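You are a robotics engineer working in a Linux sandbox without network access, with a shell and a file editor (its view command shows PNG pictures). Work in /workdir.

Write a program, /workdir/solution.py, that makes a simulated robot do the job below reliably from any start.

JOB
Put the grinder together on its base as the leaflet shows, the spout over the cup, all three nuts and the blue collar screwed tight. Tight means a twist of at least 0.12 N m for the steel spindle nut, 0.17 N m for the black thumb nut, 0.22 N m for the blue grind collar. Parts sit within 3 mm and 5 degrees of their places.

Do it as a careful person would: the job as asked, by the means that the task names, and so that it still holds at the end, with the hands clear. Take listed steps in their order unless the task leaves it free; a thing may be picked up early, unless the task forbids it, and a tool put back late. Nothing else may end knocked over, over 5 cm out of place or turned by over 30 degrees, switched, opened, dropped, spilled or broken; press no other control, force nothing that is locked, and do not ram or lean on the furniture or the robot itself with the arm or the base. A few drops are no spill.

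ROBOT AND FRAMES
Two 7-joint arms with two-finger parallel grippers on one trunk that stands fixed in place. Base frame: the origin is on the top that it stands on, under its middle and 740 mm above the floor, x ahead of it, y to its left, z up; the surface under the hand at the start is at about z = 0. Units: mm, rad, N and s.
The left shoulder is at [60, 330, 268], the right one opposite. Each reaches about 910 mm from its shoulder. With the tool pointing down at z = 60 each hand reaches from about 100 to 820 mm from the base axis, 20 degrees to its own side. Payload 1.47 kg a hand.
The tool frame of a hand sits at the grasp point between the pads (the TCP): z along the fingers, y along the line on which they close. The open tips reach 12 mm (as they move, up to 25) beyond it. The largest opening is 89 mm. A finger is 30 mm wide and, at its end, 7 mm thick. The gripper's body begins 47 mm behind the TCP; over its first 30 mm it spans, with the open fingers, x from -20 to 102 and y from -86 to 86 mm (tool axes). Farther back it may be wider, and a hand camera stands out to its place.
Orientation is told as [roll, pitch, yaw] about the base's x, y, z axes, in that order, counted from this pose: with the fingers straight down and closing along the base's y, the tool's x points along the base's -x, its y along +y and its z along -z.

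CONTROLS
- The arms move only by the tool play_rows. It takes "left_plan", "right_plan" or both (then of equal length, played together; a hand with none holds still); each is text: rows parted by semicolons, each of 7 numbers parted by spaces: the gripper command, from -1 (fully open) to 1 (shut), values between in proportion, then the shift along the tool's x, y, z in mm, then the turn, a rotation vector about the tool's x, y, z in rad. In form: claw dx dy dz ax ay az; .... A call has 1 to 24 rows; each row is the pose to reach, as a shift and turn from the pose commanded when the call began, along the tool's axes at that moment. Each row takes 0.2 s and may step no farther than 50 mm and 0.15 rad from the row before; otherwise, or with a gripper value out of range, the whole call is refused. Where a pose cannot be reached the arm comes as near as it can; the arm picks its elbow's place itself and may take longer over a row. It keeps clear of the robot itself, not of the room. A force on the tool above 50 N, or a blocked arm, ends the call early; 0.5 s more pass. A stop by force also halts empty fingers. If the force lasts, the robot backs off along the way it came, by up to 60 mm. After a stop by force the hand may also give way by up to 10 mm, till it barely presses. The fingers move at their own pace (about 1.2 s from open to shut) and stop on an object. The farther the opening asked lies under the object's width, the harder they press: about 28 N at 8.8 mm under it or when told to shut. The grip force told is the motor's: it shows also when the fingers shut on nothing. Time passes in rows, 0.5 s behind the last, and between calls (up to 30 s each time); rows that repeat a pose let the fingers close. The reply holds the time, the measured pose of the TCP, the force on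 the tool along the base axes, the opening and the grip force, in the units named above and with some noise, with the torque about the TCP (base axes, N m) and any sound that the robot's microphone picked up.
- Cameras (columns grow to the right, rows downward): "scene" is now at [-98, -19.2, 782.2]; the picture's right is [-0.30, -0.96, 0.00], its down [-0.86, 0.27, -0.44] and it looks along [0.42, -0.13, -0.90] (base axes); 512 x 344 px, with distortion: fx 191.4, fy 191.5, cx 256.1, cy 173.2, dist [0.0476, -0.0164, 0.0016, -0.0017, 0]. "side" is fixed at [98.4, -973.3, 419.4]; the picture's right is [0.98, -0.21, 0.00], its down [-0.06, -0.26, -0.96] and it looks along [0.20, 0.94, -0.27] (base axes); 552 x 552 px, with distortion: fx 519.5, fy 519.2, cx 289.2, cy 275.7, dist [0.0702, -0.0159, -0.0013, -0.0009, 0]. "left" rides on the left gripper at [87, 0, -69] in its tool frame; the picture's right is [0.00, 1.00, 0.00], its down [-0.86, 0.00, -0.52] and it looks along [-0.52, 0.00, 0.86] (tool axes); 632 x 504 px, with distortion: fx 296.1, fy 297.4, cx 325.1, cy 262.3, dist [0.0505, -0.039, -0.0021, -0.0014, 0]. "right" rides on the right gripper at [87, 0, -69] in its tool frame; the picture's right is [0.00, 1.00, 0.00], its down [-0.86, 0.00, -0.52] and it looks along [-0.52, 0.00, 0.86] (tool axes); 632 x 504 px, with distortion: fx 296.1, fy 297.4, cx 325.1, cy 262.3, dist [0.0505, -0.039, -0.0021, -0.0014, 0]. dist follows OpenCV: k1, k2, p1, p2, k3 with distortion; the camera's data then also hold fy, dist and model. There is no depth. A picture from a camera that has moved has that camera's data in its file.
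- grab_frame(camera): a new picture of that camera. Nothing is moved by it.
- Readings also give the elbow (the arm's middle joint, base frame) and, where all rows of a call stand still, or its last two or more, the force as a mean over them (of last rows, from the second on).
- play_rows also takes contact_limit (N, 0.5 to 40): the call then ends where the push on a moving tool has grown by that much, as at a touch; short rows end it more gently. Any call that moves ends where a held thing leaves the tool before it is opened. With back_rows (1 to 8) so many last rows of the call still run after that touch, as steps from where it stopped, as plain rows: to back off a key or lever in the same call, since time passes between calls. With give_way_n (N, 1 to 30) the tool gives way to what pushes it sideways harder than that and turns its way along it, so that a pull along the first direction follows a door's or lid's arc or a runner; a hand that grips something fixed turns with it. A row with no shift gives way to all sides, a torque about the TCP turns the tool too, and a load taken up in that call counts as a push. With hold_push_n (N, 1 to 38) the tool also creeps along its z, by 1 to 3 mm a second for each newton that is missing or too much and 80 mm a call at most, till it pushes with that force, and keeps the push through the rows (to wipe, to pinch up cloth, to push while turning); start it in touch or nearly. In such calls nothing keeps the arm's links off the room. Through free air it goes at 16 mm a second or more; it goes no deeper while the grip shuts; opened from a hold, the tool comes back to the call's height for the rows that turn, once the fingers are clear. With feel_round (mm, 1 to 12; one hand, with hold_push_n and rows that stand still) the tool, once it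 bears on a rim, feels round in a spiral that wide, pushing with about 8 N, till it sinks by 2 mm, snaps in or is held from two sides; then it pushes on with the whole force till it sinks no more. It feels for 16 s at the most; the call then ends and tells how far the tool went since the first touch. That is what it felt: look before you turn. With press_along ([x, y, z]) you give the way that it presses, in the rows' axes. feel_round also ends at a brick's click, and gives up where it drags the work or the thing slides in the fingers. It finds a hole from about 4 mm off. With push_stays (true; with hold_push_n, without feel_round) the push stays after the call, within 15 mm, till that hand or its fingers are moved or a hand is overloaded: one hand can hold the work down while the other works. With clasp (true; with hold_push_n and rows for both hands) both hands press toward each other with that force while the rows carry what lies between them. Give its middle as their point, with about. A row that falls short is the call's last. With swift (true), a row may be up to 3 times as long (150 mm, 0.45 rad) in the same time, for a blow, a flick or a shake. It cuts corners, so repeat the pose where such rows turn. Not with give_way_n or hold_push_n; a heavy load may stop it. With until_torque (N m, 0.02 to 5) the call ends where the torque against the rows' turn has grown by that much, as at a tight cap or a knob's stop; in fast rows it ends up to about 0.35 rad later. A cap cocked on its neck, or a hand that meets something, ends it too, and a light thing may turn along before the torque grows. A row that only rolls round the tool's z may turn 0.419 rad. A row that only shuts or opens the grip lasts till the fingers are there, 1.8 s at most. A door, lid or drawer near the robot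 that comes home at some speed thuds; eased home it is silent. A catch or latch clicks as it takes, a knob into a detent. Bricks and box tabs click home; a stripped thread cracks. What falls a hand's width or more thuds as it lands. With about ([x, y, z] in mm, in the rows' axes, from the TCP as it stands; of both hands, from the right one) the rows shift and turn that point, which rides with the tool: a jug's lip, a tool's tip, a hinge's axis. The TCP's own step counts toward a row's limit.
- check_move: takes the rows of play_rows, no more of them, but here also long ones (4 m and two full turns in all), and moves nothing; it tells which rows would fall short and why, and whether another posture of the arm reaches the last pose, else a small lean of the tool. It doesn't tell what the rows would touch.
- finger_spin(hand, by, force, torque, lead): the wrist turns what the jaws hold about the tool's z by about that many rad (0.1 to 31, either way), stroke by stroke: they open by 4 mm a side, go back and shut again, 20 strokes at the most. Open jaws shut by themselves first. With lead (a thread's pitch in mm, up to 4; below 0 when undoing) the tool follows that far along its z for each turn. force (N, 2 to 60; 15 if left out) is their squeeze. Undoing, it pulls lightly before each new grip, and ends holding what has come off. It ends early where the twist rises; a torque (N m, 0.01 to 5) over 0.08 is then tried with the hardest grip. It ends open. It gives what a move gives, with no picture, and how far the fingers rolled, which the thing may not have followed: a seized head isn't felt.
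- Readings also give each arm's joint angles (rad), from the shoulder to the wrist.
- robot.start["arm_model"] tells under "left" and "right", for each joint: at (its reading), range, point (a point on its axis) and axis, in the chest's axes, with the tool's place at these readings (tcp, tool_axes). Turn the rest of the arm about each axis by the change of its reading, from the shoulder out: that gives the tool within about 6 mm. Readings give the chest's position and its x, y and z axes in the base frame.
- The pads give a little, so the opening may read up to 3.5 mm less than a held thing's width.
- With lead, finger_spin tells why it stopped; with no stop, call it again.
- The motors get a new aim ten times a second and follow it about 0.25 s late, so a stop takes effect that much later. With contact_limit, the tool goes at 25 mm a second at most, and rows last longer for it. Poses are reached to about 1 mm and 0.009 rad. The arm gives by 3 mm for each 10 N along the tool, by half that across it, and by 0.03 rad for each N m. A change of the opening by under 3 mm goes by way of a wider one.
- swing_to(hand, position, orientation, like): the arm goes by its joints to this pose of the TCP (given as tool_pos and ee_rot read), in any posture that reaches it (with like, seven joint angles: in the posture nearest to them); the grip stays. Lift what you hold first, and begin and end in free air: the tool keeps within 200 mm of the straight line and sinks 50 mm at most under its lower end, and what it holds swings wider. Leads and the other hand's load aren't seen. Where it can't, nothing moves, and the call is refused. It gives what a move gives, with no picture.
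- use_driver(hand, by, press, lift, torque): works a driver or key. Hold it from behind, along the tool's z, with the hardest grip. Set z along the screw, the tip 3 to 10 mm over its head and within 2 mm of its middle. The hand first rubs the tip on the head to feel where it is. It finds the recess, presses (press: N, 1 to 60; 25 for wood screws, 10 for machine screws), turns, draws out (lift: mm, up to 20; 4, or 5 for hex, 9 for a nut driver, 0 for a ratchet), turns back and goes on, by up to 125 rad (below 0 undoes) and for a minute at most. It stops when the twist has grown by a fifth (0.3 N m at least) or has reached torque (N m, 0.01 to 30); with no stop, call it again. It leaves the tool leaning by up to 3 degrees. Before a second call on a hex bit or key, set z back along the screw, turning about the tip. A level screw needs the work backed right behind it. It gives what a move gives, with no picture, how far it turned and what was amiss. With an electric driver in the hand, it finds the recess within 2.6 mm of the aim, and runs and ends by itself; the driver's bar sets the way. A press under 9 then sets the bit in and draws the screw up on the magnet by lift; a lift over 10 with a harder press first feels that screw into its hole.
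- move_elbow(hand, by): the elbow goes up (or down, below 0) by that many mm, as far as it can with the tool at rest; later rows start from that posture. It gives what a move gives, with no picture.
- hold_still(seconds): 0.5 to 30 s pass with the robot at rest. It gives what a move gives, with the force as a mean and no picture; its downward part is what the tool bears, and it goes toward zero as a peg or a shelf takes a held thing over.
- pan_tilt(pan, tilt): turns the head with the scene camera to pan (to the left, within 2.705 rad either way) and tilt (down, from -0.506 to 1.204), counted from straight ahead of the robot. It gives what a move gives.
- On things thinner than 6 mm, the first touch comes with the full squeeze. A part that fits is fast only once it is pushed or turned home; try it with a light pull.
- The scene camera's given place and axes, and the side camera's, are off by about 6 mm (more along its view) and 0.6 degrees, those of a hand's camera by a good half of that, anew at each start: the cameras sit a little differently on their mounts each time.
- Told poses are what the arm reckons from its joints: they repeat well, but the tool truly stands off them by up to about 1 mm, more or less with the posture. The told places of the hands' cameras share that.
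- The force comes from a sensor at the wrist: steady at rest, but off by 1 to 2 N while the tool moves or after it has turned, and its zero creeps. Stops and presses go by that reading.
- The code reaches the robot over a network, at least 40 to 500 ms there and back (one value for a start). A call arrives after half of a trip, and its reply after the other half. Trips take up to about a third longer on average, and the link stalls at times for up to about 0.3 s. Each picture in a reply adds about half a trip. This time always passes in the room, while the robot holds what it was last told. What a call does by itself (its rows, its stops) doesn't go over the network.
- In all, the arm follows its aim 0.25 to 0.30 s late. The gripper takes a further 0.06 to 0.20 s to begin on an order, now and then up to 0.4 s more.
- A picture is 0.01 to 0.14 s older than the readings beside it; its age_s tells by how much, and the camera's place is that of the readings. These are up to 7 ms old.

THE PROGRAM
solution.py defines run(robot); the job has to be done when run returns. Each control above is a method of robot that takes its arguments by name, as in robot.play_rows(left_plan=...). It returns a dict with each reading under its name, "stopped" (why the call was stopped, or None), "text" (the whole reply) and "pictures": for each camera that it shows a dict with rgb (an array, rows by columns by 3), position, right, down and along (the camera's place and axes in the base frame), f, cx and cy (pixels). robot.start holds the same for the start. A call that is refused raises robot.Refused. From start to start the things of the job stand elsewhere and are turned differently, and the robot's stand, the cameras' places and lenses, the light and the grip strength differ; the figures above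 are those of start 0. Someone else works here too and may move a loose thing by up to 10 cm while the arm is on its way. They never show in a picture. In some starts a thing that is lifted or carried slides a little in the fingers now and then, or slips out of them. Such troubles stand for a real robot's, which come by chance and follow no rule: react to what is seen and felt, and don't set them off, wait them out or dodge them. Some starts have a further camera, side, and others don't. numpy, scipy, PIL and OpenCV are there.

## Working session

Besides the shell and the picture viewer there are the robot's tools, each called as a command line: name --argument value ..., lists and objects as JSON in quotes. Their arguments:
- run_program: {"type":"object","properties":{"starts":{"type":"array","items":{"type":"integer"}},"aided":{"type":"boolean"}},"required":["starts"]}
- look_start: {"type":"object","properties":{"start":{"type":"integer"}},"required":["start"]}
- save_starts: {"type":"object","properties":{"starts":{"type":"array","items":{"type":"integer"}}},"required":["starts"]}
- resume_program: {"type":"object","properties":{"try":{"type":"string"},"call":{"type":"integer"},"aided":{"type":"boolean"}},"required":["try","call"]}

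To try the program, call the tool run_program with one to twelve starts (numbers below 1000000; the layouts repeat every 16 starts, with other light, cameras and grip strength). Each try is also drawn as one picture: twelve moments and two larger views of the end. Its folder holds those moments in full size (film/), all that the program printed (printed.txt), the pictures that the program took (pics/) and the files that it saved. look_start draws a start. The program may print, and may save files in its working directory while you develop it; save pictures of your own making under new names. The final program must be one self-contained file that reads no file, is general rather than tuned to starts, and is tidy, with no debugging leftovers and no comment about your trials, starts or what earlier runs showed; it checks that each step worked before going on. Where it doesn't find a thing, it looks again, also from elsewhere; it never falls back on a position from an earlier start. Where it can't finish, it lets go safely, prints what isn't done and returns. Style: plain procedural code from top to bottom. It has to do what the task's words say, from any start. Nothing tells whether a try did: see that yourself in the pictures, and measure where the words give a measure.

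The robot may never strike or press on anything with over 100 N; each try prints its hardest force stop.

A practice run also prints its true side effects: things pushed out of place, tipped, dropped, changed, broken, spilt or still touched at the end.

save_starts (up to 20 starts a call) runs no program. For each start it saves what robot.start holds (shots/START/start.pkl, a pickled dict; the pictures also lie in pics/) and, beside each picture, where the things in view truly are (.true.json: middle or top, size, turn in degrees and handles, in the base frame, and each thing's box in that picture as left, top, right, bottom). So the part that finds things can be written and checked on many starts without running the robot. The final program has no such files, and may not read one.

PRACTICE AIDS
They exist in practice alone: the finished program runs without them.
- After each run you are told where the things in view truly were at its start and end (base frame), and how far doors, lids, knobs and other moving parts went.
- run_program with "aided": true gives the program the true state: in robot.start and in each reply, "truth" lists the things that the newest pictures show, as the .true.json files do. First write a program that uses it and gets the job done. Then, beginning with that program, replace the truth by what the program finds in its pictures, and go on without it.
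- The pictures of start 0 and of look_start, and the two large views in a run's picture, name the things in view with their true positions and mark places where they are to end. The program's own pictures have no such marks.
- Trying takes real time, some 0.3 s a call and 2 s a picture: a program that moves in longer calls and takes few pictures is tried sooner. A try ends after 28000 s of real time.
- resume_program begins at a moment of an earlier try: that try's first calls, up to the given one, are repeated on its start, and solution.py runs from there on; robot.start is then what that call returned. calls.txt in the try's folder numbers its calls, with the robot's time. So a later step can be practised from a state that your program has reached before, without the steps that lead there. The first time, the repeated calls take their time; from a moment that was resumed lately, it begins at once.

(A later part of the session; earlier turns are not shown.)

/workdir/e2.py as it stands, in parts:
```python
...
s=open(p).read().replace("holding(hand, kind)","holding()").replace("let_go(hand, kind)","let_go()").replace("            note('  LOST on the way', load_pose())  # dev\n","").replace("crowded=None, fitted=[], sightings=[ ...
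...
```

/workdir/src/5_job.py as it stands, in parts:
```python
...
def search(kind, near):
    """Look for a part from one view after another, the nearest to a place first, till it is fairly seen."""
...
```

View /workdir/v/a.png

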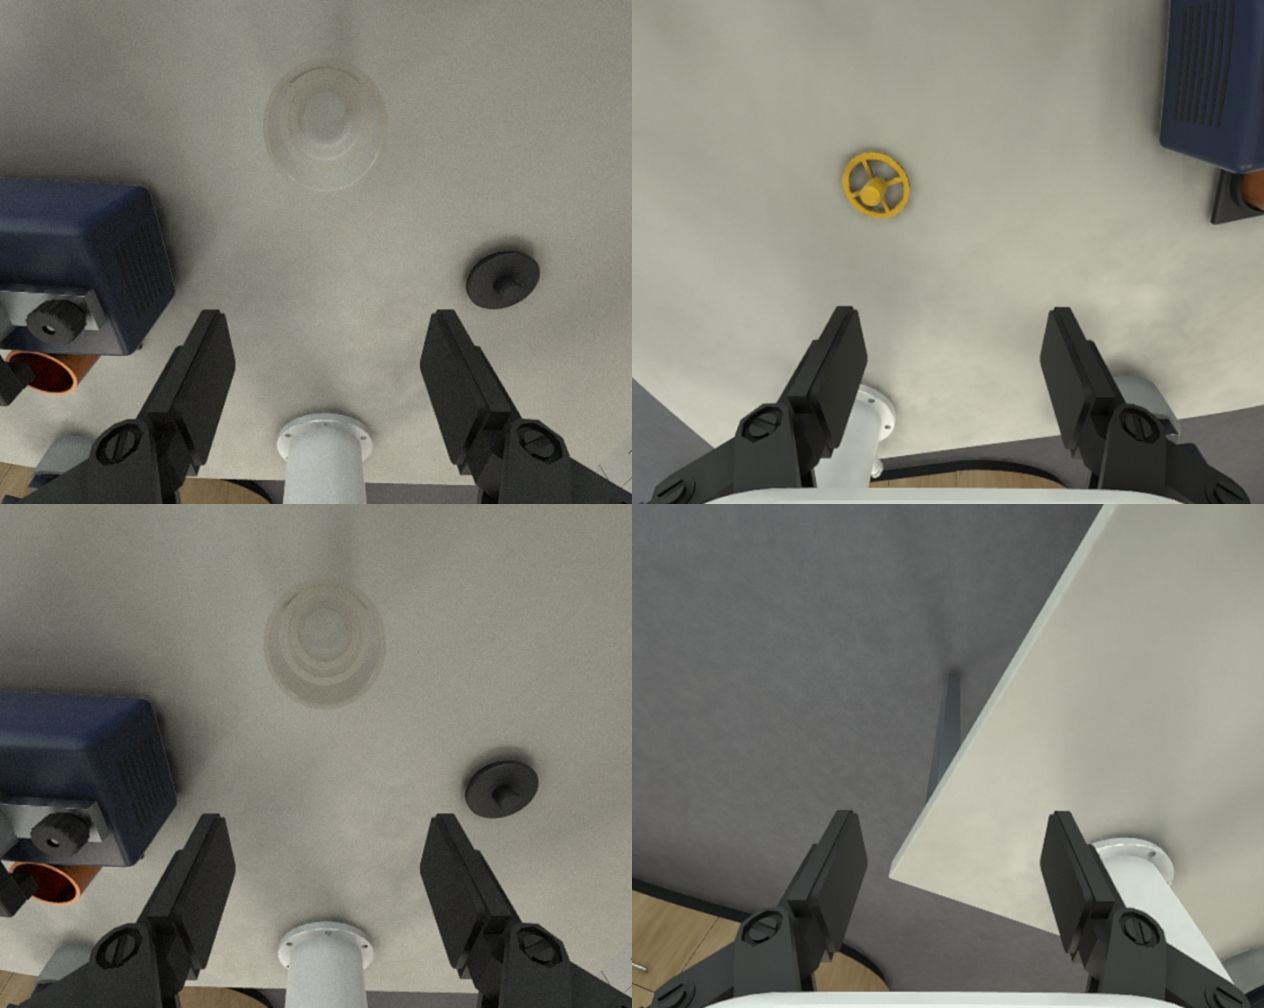

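```bash
cd /workdir; python3 - <<'E'
import glob,re,collections
D=collections.defaultdict(list)
for run in sorted(glob.glob('runs/025_*/notes.txt')+glob.glob('runs/031_*/notes.txt')+glob.glob('runs/022_*/notes.txt')):
    L=open(run).read().split('\n')
    for i,l in enumerate(L):
        if 'STEP' in l:
            kind=l.split('STEP ')[1]
            c=next((k for k in L[i+1:i+8] if ' close ' in k),None)
            if c:
                m=re.search(r"\((\S+), '"+kind+r"', \[(\S+), (\S+)\]",c)
                D[kind].append((float(m[1]),round((float(m[2])**2+float(m[3])**2)**.5)) if m else (0,-1))
for k,v in D.items(): print(k,sorted(v)[:9],'far',sorted([x[1] for x in v])[-4:])
E
grep -h "placed" runs/031_*/notes.txt | awk '{print $NF}' | sort -n | head -12 | tr '\n' ' '; grep -h -A1 "low" runs/031_start{69,78}/notes.txt | grep -B1 -E "close|straighten|travel" | cut -c1-200
```

```text
cup [(0.72, 0), (0.75, 1), (0.78, 1), (0.79, 1), (0.81, 1), (0.82, 0), (0.82, 1), (0.82, 1), (0.83, 0)] far [2, 2, 3, 3]
bush [(0.68, 0), (0.69, 1), (0.7, 0), (0.71, 1), (0.72, 1), (0.72, 1), (0.73, 1), (0.74, 1), (0.74, 3)] far [2, 3, 3, 5]
sweeper [(0.28, 2), (0.61, 0), (0.65, 0), (0.65, 1), (0.67, 1), (0.67, 1), (0.68, 1), (0.69, 0), (0.7, 0)] far [2, 2, 2, 3]
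cone [(0.61, 2), (0.62, 0), (0.63, 2), (0.64, 0), (0.64, 1), (0.64, 1), (0.64, 2), (0.66, 2), (0.67, 1)] far [2, 3, 3, 4]
worm [(0.69, 4), (0.72, 1), (0.72, 4), (0.73, 0), (0.73, 1), (0.73, 1), (0.73, 1), (0.74, 0), (0.74, 1)] far [3, 3, 4, 4]
spindle nut [(0.59, 1), (0.6, 2), (0.62, 0), (0.63, 0), (0.65, 2), (0.66, 1), (0.66, 1), (0.66, 2), (0.67, 1)] far [2, 2, 2, 2]
housing [(0.55, 0), (0.55, 1), (0.55, 1), (0.56, 1), (0.57, 1), (0.73, 3), (0.75, 0), (0.75, 1), (0.75, 1)] far [2, 3, 3, 52]
thumb nut [(0.7, 0), (0.71, 2), (0.71, 2), (0.73, 1), (0.74, 0), (0.74, 0), (0.74, 2), (0.75, 1), (0.75, 1)] far [3, 3, 3, 4]
ring [(0, -1), (0.59, 0), (0.59, 2), (0.63, 0), (0.63, 0), (0.63, 1), (0.66, 0), (0.68, 0), (0.69, 0)] far [2, 2, 2, 4]
collar [(0.73, 1), (0.73, 1), (0.73, 2), (0.74, 1), (0.74, 2), (0.75, 0), (0.75, 0), (0.76, 1), (0.76, 2)] far [2, 2, 3, 5]
seal [(0.84, 1), (0.84, 2), (0.85, 0), (0.86, 1), (0.88, 0), (0.88, 1), (0.88, 1), (0.88, 1), (0.88, 1)] far [2, 3, 3, 3]
hopper [(0.23, 46), (0.31, 7), (0.34, 1), (0.35, 3), (0.36, 1), (0.37, 0), (0.41, 1), (0.41, 2), (0.43, 1)] far [3, 7, 46, 69]
guard [(0.78, 1), (0.79, 0), (0.79, 0), (0.79, 1), (0.79, 1), (0.8, 0), (0.8, 0), (0.8, 1), (0.8, 1)] far [1, 2, 3, 3]
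lid [(0.73, 0), (0.73, 2), (0.75, 0), (0.76, 1), (0.77, 1), (0.78, 0), (0.78, 1), (0.79, 1), (0.8, 0)] far [2, 2, 2, 2]
0.22 0.27 0.31 0.31 0.33 0.37 0.38 0.39 0.39 0.4 0.42 0.42 [522]   low [10.54 -0.27 32.78] dz 0.1 shift [ 0.52 -0.08 -0.08] 0.19
[524]   close [258.27 277.21] []
--
[268]   low [-0.45  0.1  27.  ] dz 0.0 shift [ 0.07  0.23 -0.  ] 0.21
[272]   straighten [-1.81 -0.21  0.55  2.96  0.3   0.38 -0.81] [-1.32 -0.65 -0.04  2.82 -0.02  0.97 -0.58]
```

```bash
cd /workdir; grep -A4 "STEP sweeper" runs/0{22,25,31}_*/notes.txt | grep -A3 "0.28, 'sweeper'" | cut -c1-260; python3 - <<'E'
import glob,re,collections
P=collections.defaultdict(list);W=collections.defaultdict(list);S=collections.defaultdict(list);B=[]
for run in sorted(glob.glob('runs/025_*/notes.txt')+glob.glob('runs/031_*/notes.txt')+glob.glob('runs/022_*/notes.txt')):
    r=run.split('start')[1].split('/')[0]
    for l in open(run):
        if 'STEP' in l: kind=l.split('STEP ')[1].strip()
        if '  placed' in l:
            m=re.search(r'\[\s*(\S+)\s+(\S+)\s*\] (\S+)$',l[6:]); P[kind].append((float(m[3]),r,round((float(m[1])**2+float(m[2])**2)**.5,1)))
        if '  low' in l: W[kind].append((float(l.split()[-1]),r))
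        if '  slid' in l: S[kind].append((float(l.split()[3]),r))
        if '  base' in l and 'scene' not in l and 'sight' not in l: B.append((float(l.split()[-1]),r))
for k in P: print(k,'placed',[x[:2] for x in sorted(P[k])[:3]],'off',max(x[2] for x in P[k]),'low',sorted(W[k])[:5],'slid',sorted(S[k])[:3])
print(sorted(B)[:8])
E
sed -n '/STEP bush/,/STEP sweeper/p' runs/031_start78/notes.txt | cut -c1-200;  sed -n '/\[5[0-9][0-9]\]/p' runs/031_start69/notes.txt | cut -c1-200 | head -20
```

```text
runs/031_start69/notes.txt-[152]   close [ 466.83 -268.63] [(0.73, 'spindle nut', [-1.7, 0.8], 0, 0), (0.6, 'cone', [-0.0, 1.8], 0, 0), (0.28, 'sweeper', [-1.4, 0.8], 0, 0)]
runs/031_start69/notes.txt-[159]   close [ 175.32 -306.27] [(0.58, 'spindle nut', [2.7, -0.8], 0, 0), (0.55, 'cone', [5.1, 1.0], 0, 0), (0.53, 'sweeper', [0.2, -0.3], 0, 0), (0.4, 'spindle nut', [2.0, -19.8], 0, 0)]
runs/031_start69/notes.txt-[159]   grip sweeper right r 118 roll -0.2 tilt -0.45 room 28
runs/031_start69/notes.txt-[168]   low [13.71  0.09 22.8 ] dz -0.7 shift [ 1.28  0.61 -0.62] 0.56
cup placed [(0.69, '69'), (0.76, '49'), (0.76, '51')] off 1.6 low [(0.13, '59'), (0.14, '72'), (0.2, '73'), (0.44, '71'), (0.61, '72')] slid [(0.49, '36'), (0.51, '44'), (0.53, '44')]
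bush placed [(0.54, '59'), (0.57, '43'), (0.62, '39')] off 1.1 low [(0.21, '78'), (0.22, '74'), (0.44, '55'), (0.45, '61'), (0.45, '65')] slid [(0.34, '59'), (0.34, '60'), (0.35, '67')]
sweeper placed [(0.52, '59'), (0.54, '39'), (0.58, '67')] off 1.0 low [(0.11, '33'), (0.14, '33'), (0.15, '61'), (0.27, '33'), (0.38, '33')] slid [(0.24, '41'), (0.26, '41'), (0.39, '32')]
cone placed [(0.47, '34'), (0.47, '59'), (0.47, '71')] off 0.8 low [(0.18, '45'), (0.19, '43'), (0.23, '52'), (0.38, '52'), (0.4, '39')] slid [(0.36, '63'), (0.39, '63'), (0.43, '66')]
worm placed [(0.47, '59'), (0.47, '69'), (0.48, '32')] off 1.2 low [(0.4, '38'), (0.4, '49'), (0.41, '65'), (0.43, '60'), (0.44, '49')] slid [(0.28, '36'), (0.39, '36'), (0.43, '59')]
spindle nut placed [(0.44, '59'), (0.52, '34'), (0.55, '51')] off 0.6 low [(0.17, '49'), (0.43, '34'), (0.43, '44'), (0.44, '41'), (0.44, '45')] slid [(0.37, '71'), (0.39, '39'), (0.39, '44')]
housing placed [(0.48, '60'), (0.49, '59'), (0.5, '69')] off 1.2 low [(0.39, '39'), (0.4, '55'), (0.42, '38'), (0.43, '59'), (0.43, '63')] slid [(0.15, '34'), (0.16, '34'), (0.16, '41')]
thumb nut placed [(0.52, '59'), (0.57, '39'), (0.57, '51')] off 0.7 low [(0.19, '69'), (0.36, '43'), (0.39, '59'), (0.45, '50'), (0.47, '55')] slid [(0.36, '43'), (0.37, '43'), (0.43, '59')]
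ring placed [(0.38, '59'), (0.44, '51'), (0.46, '55')] off 1.7 low [(0.49, '73'), (0.53, '78'), (0.55, '41'), (0.55, '73'), (0.56, '44')] slid [(0.42, '59'), (0.43, '59'), (0.43, '62')]
collar placed [(0.53, '64'), (0.54, '45'), (0.57, '55')] off 1.3 low [(0.18, '32'), (0.35, '66'), (0.39, '45'), (0.39, '65'), (0.41, '39')] slid [(0.43, '57'), (0.46, '67'), (0.47, '67')]
seal placed [(0.33, '73'), (0.66, '68'), (0.69, '45')] off 1.9 low [(0.14, '57'), (0.56, '39'), (0.56, '67'), (0.58, '69'), (0.58, '70')] slid [(0.17, '73'), (0.2, '73'), (0.29, '67')]
hopper placed [(0.22, '66'), (0.27, '69'), (0.3, '37')] off 1.1 low [(0.27, '34'), (0.35, '39'), (0.35, '73'), (0.36, '66'), (0.37, '32')] slid [(0.04, '45'), (0.06, '45'), (0.07, '45')]
guard placed [(0.71, '63'), (0.73, '67'), (0.74, '34')] off 2.0 low [(0.5, '61'), (0.5, '74'), (0.5, '78'), (0.51, '39'), (0.51, '57')] slid [(0.51, '62'), (0.52, '62'), (0.53, '59')]
lid placed [(0.31, '67'), (0.38, '37'), (0.43, '51')] off 1.9 low [(0.43, '70'), (0.45, '59'), (0.47, '32'), (0.47, '39'), (0.47, '73')] slid [(0.4, '59'), (0.42, '38'), (0.42, '73')]
[(0.49, '69'), (0.51, '36'), (0.52, '33'), (0.52, '51'), (0.53, '64'), (0.54, '74'), (0.55, '44'), (0.55, '49')]
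[145] STEP bush
[157]   straighten [-0.02 -0.86 -0.41  2.36 -0.31  1.59  0.39] [-0.68 -0.75 -0.01  2.38 -0.01  1.52  0.01]
[190]   straighten [ 0.63 -0.77  0.41  2.33  0.28  1.54 -0.33] [ 1.21 -0.69  0.03  2.34  0.02  1.49 -0.01]
[206]   straighten [ 0.5  -0.34 -0.65  2.11 -0.27  1.02  0.2 ] [ 0.19 -0.04 -0.43  1.78 -0.02  1.39  0.01]
[214]   straighten [-0.15 -0.77 -0.43  2.32 -0.29  1.55  0.33] [-0.78 -0.68 -0.02  2.33 -0.01  1.49  0.  ]
[220]   close [  54.43 -403.78] [(0.68, 'bush', [-0.1, -0.0], 0, 0)]
[220]   grip bush right r 74 roll 3.0 tilt 1.1 room 19
[235]   low [-15.72  -0.53  26.  ] dz 0.1 shift [ 0.23 -0.01  0.45] 0.57
[238]   shut 19.1 [-15.68  -0.    25.85] shift [ 0.18 -0.01  0.35] 0.0 0.67
[247]   stop play_rows stopped in row 15 (right hand): the force on the tool changed by as much as was asked; the commanded pose now lies on the row's line, as far along as 
[247]   set down [ 118.33 -606.46   25.7     1.55    1.1 ] [-0.33 -0.04 -0.1  -0.   -0.  ] 19.1
[254]   straighten [ 0.57 -1.64 -1.77  1.85 -0.79  2.07 -2.09] [-1.3  -0.58 -0.07  2.78 -0.04  0.94 -2.88]
[260]   close [ 118.39 -590.63] [(0.78, 'bush', [-0.2, 0.4], 0, 0), (0.18, 'hopper', [-1.2, -2.1], 0, 0)]
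[260]   grip bush right r 267 roll 0.6 tilt 0.0 room 24
[268]   low [-0.45  0.1  27.  ] dz 0.0 shift [ 0.07  0.23 -0.  ] 0.21
[272]   straighten [-1.81 -0.21  0.55  2.96  0.3   0.38 -0.81] [-1.32 -0.65 -0.04  2.82 -0.02  0.97 -0.58]
[274]   close [ 118.23 -590.27] []
[282]   close [ 136.07 -661.29] [(0.76, 'bush', [0.2, 0.2], 0, 0), (0.22, 'spindle nut', [9.2, 21.3], 0, 0), (0.17, 'hopper', [-1.3, 0.4], 0, 0)]
[282]   grip bush right r 340 roll 0.6 tilt 0.0 room 25
[290]   low [ 0.18 -0.03 27.6 ] dz 0.6 shift [-0.47 -0.48  0.  ] 0.45
[292]   shut 19.7 [-0.07  0.   27.8 ] shift [-0.5  -0.09 -0.  ] 0.0 0.51
[298]   base [ 1.55  0.22 -0.12] 0.92
[298]   slid 0.25 0.56 next 0.25 19.7
[300]   slid 0.0 0.72 next 0.13 19.7
[304]   above [-0.91  0.28] 0.11893922082098864
[308]   stop play_rows stopped in row 12 (right hand): the force on the tool changed by as much as was asked; the commanded pose now lies on the row's line, as far along as 
[308]   insert 0 [ 0.26 -0.35 -0.1 ] [0.  0.2 0.4]
[312]   base [-0.18 -0.28  0.02] 0.94
[312]   placed [ 0.05 -0.41] 0.66
[312] STEP sweeper
[500]   slid 0.0 0.38 next 0.2 58.9
[504]   above [ 0.1  -0.62] 0.20564884648367093
[507]   stop play_rows stopped in row 11 (left hand): the force on the tool changed by as much as was asked; the commanded pose now lies on the row's line, as far along as t
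[507]   insert 0 [ 0.19 -0.32 19.91] [ 0.  0. -2.]
[507]   slid 0.25 0.38 next 0.21 58.9
[508]   insert 1 [-0.19  0.16 -0.35] [-1.  -0.3  1.3]
[512]   base [-0.51  0.    0.01] 0.85
[512]   placed [1.06 0.59] 0.5
[512] STEP thumb nut
[516]   close [256.59 274.52] [(0.76, 'thumb nut', [1.7, 2.7], 0, 0)]
[516]   grip thumb nut left r 205 roll 0.2 tilt -0.15 room 17
[522]   low [10.54 -0.27 32.78] dz 0.1 shift [ 0.52 -0.08 -0.08] 0.19
[524]   close [258.27 277.21] []
[529]   close [227.77 336.65] [(0.78, 'thumb nut', [1.6, -0.9], 0, 0), (0.23, 'thumb nut', [-32.1, -75.2], 0, 0)]
[529]   grip thumb nut left r 169 roll 0.0 tilt -0.3 room 45
[536]   low [12.19 -0.01 33.39] dz 0.3 shift [-0.28 -0.75  0.09] 0.52
[538]   shut 24.2 [12.12 -0.   33.51] shift [-0.23 -0.37  0.07] 0.0 0.56
[544]   stop play_rows stopped in row 15 (left hand): the force on the tool changed by as much as was asked; the commanded pose now lies on the row's line, as far along as t
[544]   set down [328.   290.45  35.63  -0.15  -0.3 ] [-0.7   0.15 -0.33 -0.    0.  ] 24.2
[548]   close [329.01 290.37] [(0.78, 'thumb nut', [0.0, -0.2], 0, 0), (0.28, 'hopper', [3.2, -2.8], 0, 0)]
```

```bash
cd /workdir; python3 - <<'E'
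import glob,re,collections
D=collections.defaultdict(list); ST=collections.defaultdict(list)
for run in sorted(glob.glob('runs/025_*/notes.txt')+glob.glob('runs/031_*/notes.txt')+glob.glob('runs/022_*/notes.txt')):
    L=open(run).read().split('\n'); r=run.split('start')[1].split('/')[0]
    for i,l in enumerate(L):
        if 'stock' in l:
            for k,xy,m in eval(l.split('stock')[1]): ST[k].append(m)
        m=re.search(r'grip (.*) (left|right) r',l)
        if m and ' close ' in L[i-1]:
            kind=m[1]; S=eval(L[i-1][L[i-1].index('] [',12)+2:])
            own=max([s[0] for s in S if s[1]==kind and abs(s[2][0])+abs(s[2][1])<12],default=0)
            riv=max([(s[0],s[1]) for s in S if s[1]!=kind and abs(s[2][0])+abs(s[2][1])<25],default=(0,''))
            D[kind].append((round(own-riv[0],2),own,riv[1],r))
for k,v in D.items(): print(k,sorted(v)[:5],'survey',sorted(ST[k])[:4])
E
grep -h "slid" runs/022_start45/notes.txt | tail -12; grep -B12 "slid.* 0.1[0-9] next" runs/031_start73/notes.txt | cut -c1-160 | head -50
```

```text
[1150]   slid -0.25 0.27 next 0.07 57.1
[1155]   slid -0.75 0.22 next 0.07 57.1
[1157]   slid -2.0 0.18 next 0.08 57.1
[1175]   slid 18.75 0.06 next 0.04 56.9
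[1176]   slid 4.5 0.07 next 0.04 57.1
[1178]   slid 7.5 0.04 next 0.04 57.1
[1208]   slid -0.25 0.41 next 0.07 58.0
[1210]   slid -0.25 0.39 next 0.07 58.0
[1239]   slid 0.0 0.61 next 0.26 13.9
[1241]   slid 0.0 0.62 next 0.24 13.9
[1274]   slid 0.0 0.49 next 0.21 18.0
[1276]   slid -0.25 0.5 next 0.21 18.0
[1136]   low [-0.21 -0.67 32.2 ] dz -0.1 shift [-0.36  0.16  0.  ] 0.6
[1138]   shut 48.8 [-0.37 -0.   32.6 ] shift [-0.5  -0.04 -0.  ] 0.0 0.59
[1143]   base [-0.65  0.05 -0.21] 0.61
[1143]   slid 0.0 0.64 next 0.16 48.8
[1143]   host [ 1.3  -0.66] 0.58
[1145]   slid 0.0 0.65 next 0.13 48.8
[1145]   above [-0.01 -0.1 ] 0.1847881123502344
[1147]   stop play_rows stopped in row 4 (left hand): the force on the tool changed by as much as was asked; the commanded pose now lies on the row's line, as f
[1147]   insert 0 [1.05 0.1  5.3 ] [ 0.2  0.6 -0.1]
[1147]   slid -1.5 0.34 next 0.29 48.8
[1148]   stop play_rows stopped in row 2 (left hand): the force on the tool changed by as much as was asked; the commanded pose now lies on the row's line, as f
[1148]   insert 1 [1.16 0.09 6.3 ] [-0.4 -0.5  0. ]
[1148]   slid 1.5 0.17 next 0.15 48.8Traceback (most recent call last):
  File "<stdin>", line 10, in <module>
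ValueError: substring not found
```

```bash
cd /workdir; python3 - <<'E'
import glob,re,collections
D=collections.defaultdict(list); ST=collections.defaultdict(list)
for run in sorted(glob.glob('runs/025_*/notes.txt')+glob.glob('runs/031_*/notes.txt')):
    L=open(run).read().split('\n'); r=run.split('start')[1].split('/')[0]
    for i,l in enumerate(L):
        if 'stock' in l:
            for k,xy,m in eval(l.split('stock')[1]): ST[k].append(m)
        m=re.search(r'grip (.*) (left|right) r',l)
        if m and ' close ' in L[i-1] and '[(' in L[i-1]:
            kind=m[1]; S=eval(L[i-1][L[i-1].index('[('):])
            own=max([s[0] for s in S if s[1]==kind and abs(s[2][0])+abs(s[2][1])<12],default=0)
            riv=max([(s[0],s[1]) for s in S if s[1]!=kind and abs(s[2][0])+abs(s[2][1])<25],default=(0,''))
            D[kind].append((round(own-riv[0],2),own,riv[1],r))
for k,v in D.items(): print(k,sorted(v)[:5],'survey',sorted(ST[k])[:4])
E
sed -n '/STEP seal/,/STEP guard/p' runs/031_start73/notes.txt | cut -c1-160; sed -n '/STEP hopper/,/STEP guard/p' runs/022_start45/notes.txt | cut -c1-160
```

```text
cup [(0.36, 0.72, 'hopper', '74'), (0.37, 0.73, 'hopper', '72'), (0.4, 0.78, 'hopper', '57'), (0.45, 0.81, 'hopper', '73'), (0.48, 0.82, 'hopper', '71')] survey [0.63, 0.64, 0.67, 0.68]
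bush [(0.43, 0.73, 'spindle nut', '51'), (0.52, 0.72, 'hopper', '73'), (0.55, 0.74, 'hopper', '60'), (0.55, 0.77, 'hopper', '57'), (0.56, 0.84, 'spindle nut', '50')] survey [0.63, 0.64, 0.65, 0.7]
sweeper [(-0.05, 0.53, 'spindle nut', '69'), (0.0, 0.55, 'spindle nut', '49'), (0.08, 0.65, 'spindle nut', '53'), (0.1, 0.68, 'spindle nut', '65'), (0.11, 0.65, 'spindle nut', '49')] survey [0.23, 0.34, 0.44, 0.49]
cone [(0.04, 0.61, 'spindle nut', '63'), (0.04, 0.63, 'spindle nut', '61'), (0.04, 0.64, 'spindle nut', '68'), (0.04, 0.66, 'spindle nut', '48'), (0.05, 0.64, 'spindle nut', '49')] survey [0.5, 0.52, 0.57, 0.6]
worm [(0.47, 0.72, 'spindle nut', '74'), (0.5, 0.75, 'hopper', '64'), (0.5, 0.77, 'spindle nut', '70'), (0.52, 0.74, 'hopper', '59'), (0.52, 0.8, 'hopper', '68')] survey [0.68, 0.68, 0.69, 0.71]
spindle nut [(0.36, 0.65, 'hopper', '68'), (0.39, 0.62, 'hopper', '59'), (0.4, 0.66, 'hopper', '51'), (0.41, 0.7, 'hopper', '71'), (0.41, 0.74, 'hopper', '65')] survey [0.57, 0.57, 0.59, 0.59]
housing [(0.23, 0.55, 'lid', '50'), (0.24, 0.75, 'ring', '65'), (0.28, 0.77, 'ring', '57'), (0.29, 0.74, 'ring', '51'), (0.3, 0.56, 'ring', '61')] survey [0.54, 0.58, 0.6, 0.66]
thumb nut [(0.4, 0.71, 'hopper', '59'), (0.42, 0.74, 'hopper', '68'), (0.45, 0.81, 'hopper', '65'), (0.47, 0.78, 'hopper', '57'), (0.47, 0.8, 'hopper', '60')] survey [0.63, 0.63, 0.66, 0.68]
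ring [(0.23, 0.59, 'hopper', '61'), (0.31, 0.63, 'lid', '70'), (0.33, 0.59, 'lid', '65'), (0.36, 0.68, 'hopper', '55'), (0.37, 0.68, 'hopper', '53')] survey [0.55, 0.57, 0.58, 0.63]
collar [(0.31, 0.78, 'hopper', '60'), (0.34, 0.73, 'hopper', '71'), (0.37, 0.73, 'hopper', '69'), (0.37, 0.78, 'hopper', '63'), (0.37, 0.81, 'hopper', '55')] survey [0.69, 0.72, 0.73, 0.73]
seal [(0.41, 0.85, 'hopper', '51'), (0.42, 0.85, 'hopper', '57'), (0.44, 0.86, 'hopper', '67'), (0.45, 0.88, 'hopper', '53'), (0.45, 0.9, 'hopper', '64')] survey [0.84, 0.84, 0.85, 0.85]
hopper [(0.35, 0.35, '', '73'), (0.36, 0.36, '', '69'), (0.37, 0.37, '', '59'), (0.39, 0.39, '', '64'), (0.4, 0.4, '', '51')] survey [0.37, 0.37, 0.38, 0.4]
guard [(0.78, 0.78, '', '69'), (0.79, 0.79, '', '61'), (0.79, 0.79, '', '68'), (0.79, 0.79, '', '72'), (0.8, 0.8, '', '51')] survey [0.56, 0.59, 0.62, 0.65]
lid [(0.73, 0.73, '', '64'), (0.75, 0.75, '', '66'), (0.75, 0.75, '', '71'), (0.76, 0.76, '', '66'), (0.78, 0.78, '', '50')] survey [0.71, 0.71, 0.71, 0.72]
[1121] STEP seal
[1128]   straighten [-0.34 -0.94 -0.79  2.99 -0.72  1.04  0.  ] [-0.96 -0.8  -0.03  2.92 -0.02  1.03 -0.51]
[1130]   close [208.89 504.88] [(0.88, 'seal', [0.0, 0.3], 0, 0)]
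[1130]   grip seal left r 230 roll -0.4 tilt 0.0 room 55
[1136]   low [-0.21 -0.67 32.2 ] dz -0.1 shift [-0.36  0.16  0.  ] 0.6
[1138]   shut 48.8 [-0.37 -0.   32.6 ] shift [-0.5  -0.04 -0.  ] 0.0 0.59
[1143]   base [-0.65  0.05 -0.21] 0.61
[1143]   slid 0.0 0.64 next 0.16 48.8
[1143]   host [ 1.3  -0.66] 0.58
[1145]   slid 0.0 0.65 next 0.13 48.8
[1145]   above [-0.01 -0.1 ] 0.1847881123502344
[1147]   stop play_rows stopped in row 4 (left hand): the force on the tool changed by as much as was asked; the commanded pose now lies on the row's line, as f
[1147]   insert 0 [1.05 0.1  5.3 ] [ 0.2  0.6 -0.1]
[1147]   slid -1.5 0.34 next 0.29 48.8
[1148]   stop play_rows stopped in row 2 (left hand): the force on the tool changed by as much as was asked; the commanded pose now lies on the row's line, as f
[1148]   insert 1 [1.16 0.09 6.3 ] [-0.4 -0.5  0. ]
[1148]   slid 1.5 0.17 next 0.15 48.8
[1154]   stop play_rows stopped in row 2 (left hand): it sank and bears again, or is held from two sides; the commanded pose is now the measured one
[1154]   insert 2 [0.  0.  2.4] [ 0.1 -0.2  1. ]
[1154]   slid 2.25 0.2 next 0.1 48.8
[1158]   base [0.57 0.26 0.15] 0.66
[1158]   placed [ 0.02 -0.44] 0.33
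[1158] STEP hopper
[1168]   straighten [ 0.18 -0.91  0.69  2.84  0.58  1.16 -0.01] [ 0.7  -0.74  0.19  2.88  0.15  1.    0.36]
[1169]   close [ 271.7  -115.56] [(0.35, 'hopper', [1.8, 2.1], 0, 0)]
[1169]   grip hopper right r 304 roll -0.4 tilt 0.0 room 111
[1175]   low [-0.38 -0.07 69.  ] dz -0.2 shift [-1.05  0.8  -0.01] 0.35
[1177]   shut 58.1 [-0.51 -0.   69.3 ] shift [-1.11  0.56 -0.01] 0.0 0.37
[1181]   base [ 1.11 -1.31  0.2 ] 0.72
[1181]   slid 0.0 0.29 next 0.04 58.1
[1181]   host [-0.19 -1.18] 0.34
[1183]   slid -0.25 0.26 next 0.05 58.1
[1187]   above [-0.11  0.11] 0.3594235842894102
[1188]   stop play_rows stopped in row 2 (right hand): the force on the tool changed by as much as was asked; the commanded pose now lies on the row's line, as 
[1188]   insert 0 [-0.01  0.82 11.65] [ 0.1 -0.1 -0.5]
[1188]   slid 0.0 0.24 next 0.04 58.1
[1190]   insert 1 [0.11 0.39 0.2 ] [0.4 2.1 2.3]
[1193]   base [-0.49  0.    0.19] 0.74
[1193]   placed [-0.24 -0.87] 0.39
[1193] STEP guard
[1106] STEP hopper
[1114]   straighten [-0.06 -1.06 -0.46  2.45 -0.4   1.69  0.56] [-0.93 -0.85  0.02  2.47  0.01  1.53 -0.02]
[1115]   close [(0.46, 'hopper', [0.0, -0.2], 0, 0)]
[1115]   grip hopper right r 137 roll 0.4 tilt -0.3 room 45
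[1122]   low [23.83  0.6  67.46] dz -0.2 shift [-0.16 -0.57  0.05] 0.41
[1124]   shut 57.1 [23.58  0.   67.76] shift [-0.11 -0.02  0.03] 0.0 0.42
[1133]   set down [ 267.02 -488.53   71.73   -0.65   -0.3 ] [-0.72  0.03  0.07  0.    0.  ] 57.1
[1136]   close [(0.42, 'hopper', [2.5, 1.0], 0, 0)]
[1136]   grip hopper right r 264 roll 0.4 tilt 0.0 room 145
[1141]   low [ 0.08  0.28 68.9 ] dz -0.3 shift [-2.1   1.48 -0.  ] 0.45
[1143]   shut 57.1 [-0.04  0.   69.1 ] shift [-2.24 -0.07  0.  ] 0.0 0.41
[1148]   base [-0.34 -0.29 -0.08] 0.76
[1148]   slid 0.0 0.26 next 0.07 57.1
[1148]   host [0.91 0.29] 0.66
[1150]   slid -0.25 0.27 next 0.07 57.1
[1154]   above [-0.47  0.39] -0.02427085522932408
[1155]   stop play_rows stopped in row 3 (right hand): the force on the tool changed by as much as was asked; the commanded pose now lies on the row's line, as 
[1155]   insert 0 [-0.37  0.19 12.05] [-0.3 -0.1 -0.4]
[1155]   slid -0.75 0.22 next 0.07 57.1
[1157]   stop play_rows stopped in row 2 (right hand): the force on the tool changed by as much as was asked; the commanded pose now lies on the row's line, as 
[1157]   insert 1 [-0.07  0.39 11.85] [-0.4 -0.3  0.4]
[1157]   slid -2.0 0.18 next 0.08 57.1
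[1175]   insert 2 [ 0.    0.   10.96] [ 0.4 -0.1  9.3]
[1175]   slid 18.75 0.06 next 0.04 56.9
[1176]   stop play_rows stopped in row 3 (right hand): the force on the tool changed by as much as was asked; the commanded pose now lies on the row's line, as 
[1176]   insert 3 [-2.29  0.06 10.65] [-0.2  0.  -0.5]
[1176]   slid 4.5 0.07 next 0.04 57.1
[1178]   base [ 0.03  0.44 -0.08] 0.72
[1178]   slid 7.5 0.04 next 0.04 57.1
[1178]   SLID
[1187]   stop play_rows stopped in row 15 (right hand): the force on the tool changed by as much as was asked; the commanded pose now lies on the row's line, as
[1187]   set down [ 479.4  -100.66   68.9    -0.7     0.  ] [-1.    0.16 -0.3  -0.01 -0.  ] 57.1
[1192]   straighten [-0.23  0.37  0.74  2.19 -0.38  0.71  1.48] [ 0.48  0.12  0.02  2.13 -0.    0.9   1.21]
[1195]   close [(0.41, 'hopper', [-7.9, 4.9], 0, 0)]
[1197]   close [(0.48, 'hopper', [-0.1, 0.3], 0, 0)]
[1197]   grip hopper right r 473 roll -0.2 tilt 0.0 room 36
[1202]   low [ 0.21 -0.29 69.3 ] dz 0.1 shift [ 0.37  0.12 -0.  ] 0.49
[1205]   shut 58.0 [ 0.08 -0.   69.5 ] shift [ 0.44 -0.32 -0.  ] 0.0 0.5
[1208]   base [ 0.05 -0.02  0.08] 0.76
[1208]   slid -0.25 0.41 next 0.07 58.0
[1208]   host [ 1.39 -0.94] 0.64
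[1210]   slid -0.25 0.39 next 0.07 58.0
[1213]   above [-0.08 -0.05] 0.3872389330723098
[1214]   stop play_rows stopped in row 4 (right hand): the force on the tool changed by as much as was asked; the commanded pose now lies on the row's line, as 
[1214]   insert 0 [-0.28  0.31  0.05] [ 0.3 -0.3  0.5]
[1218]   base [ 0.2  -0.26  0.1 ] 0.79
[1218]   placed [ 0.74 -0.06] 0.35
[1218] STEP guard
```

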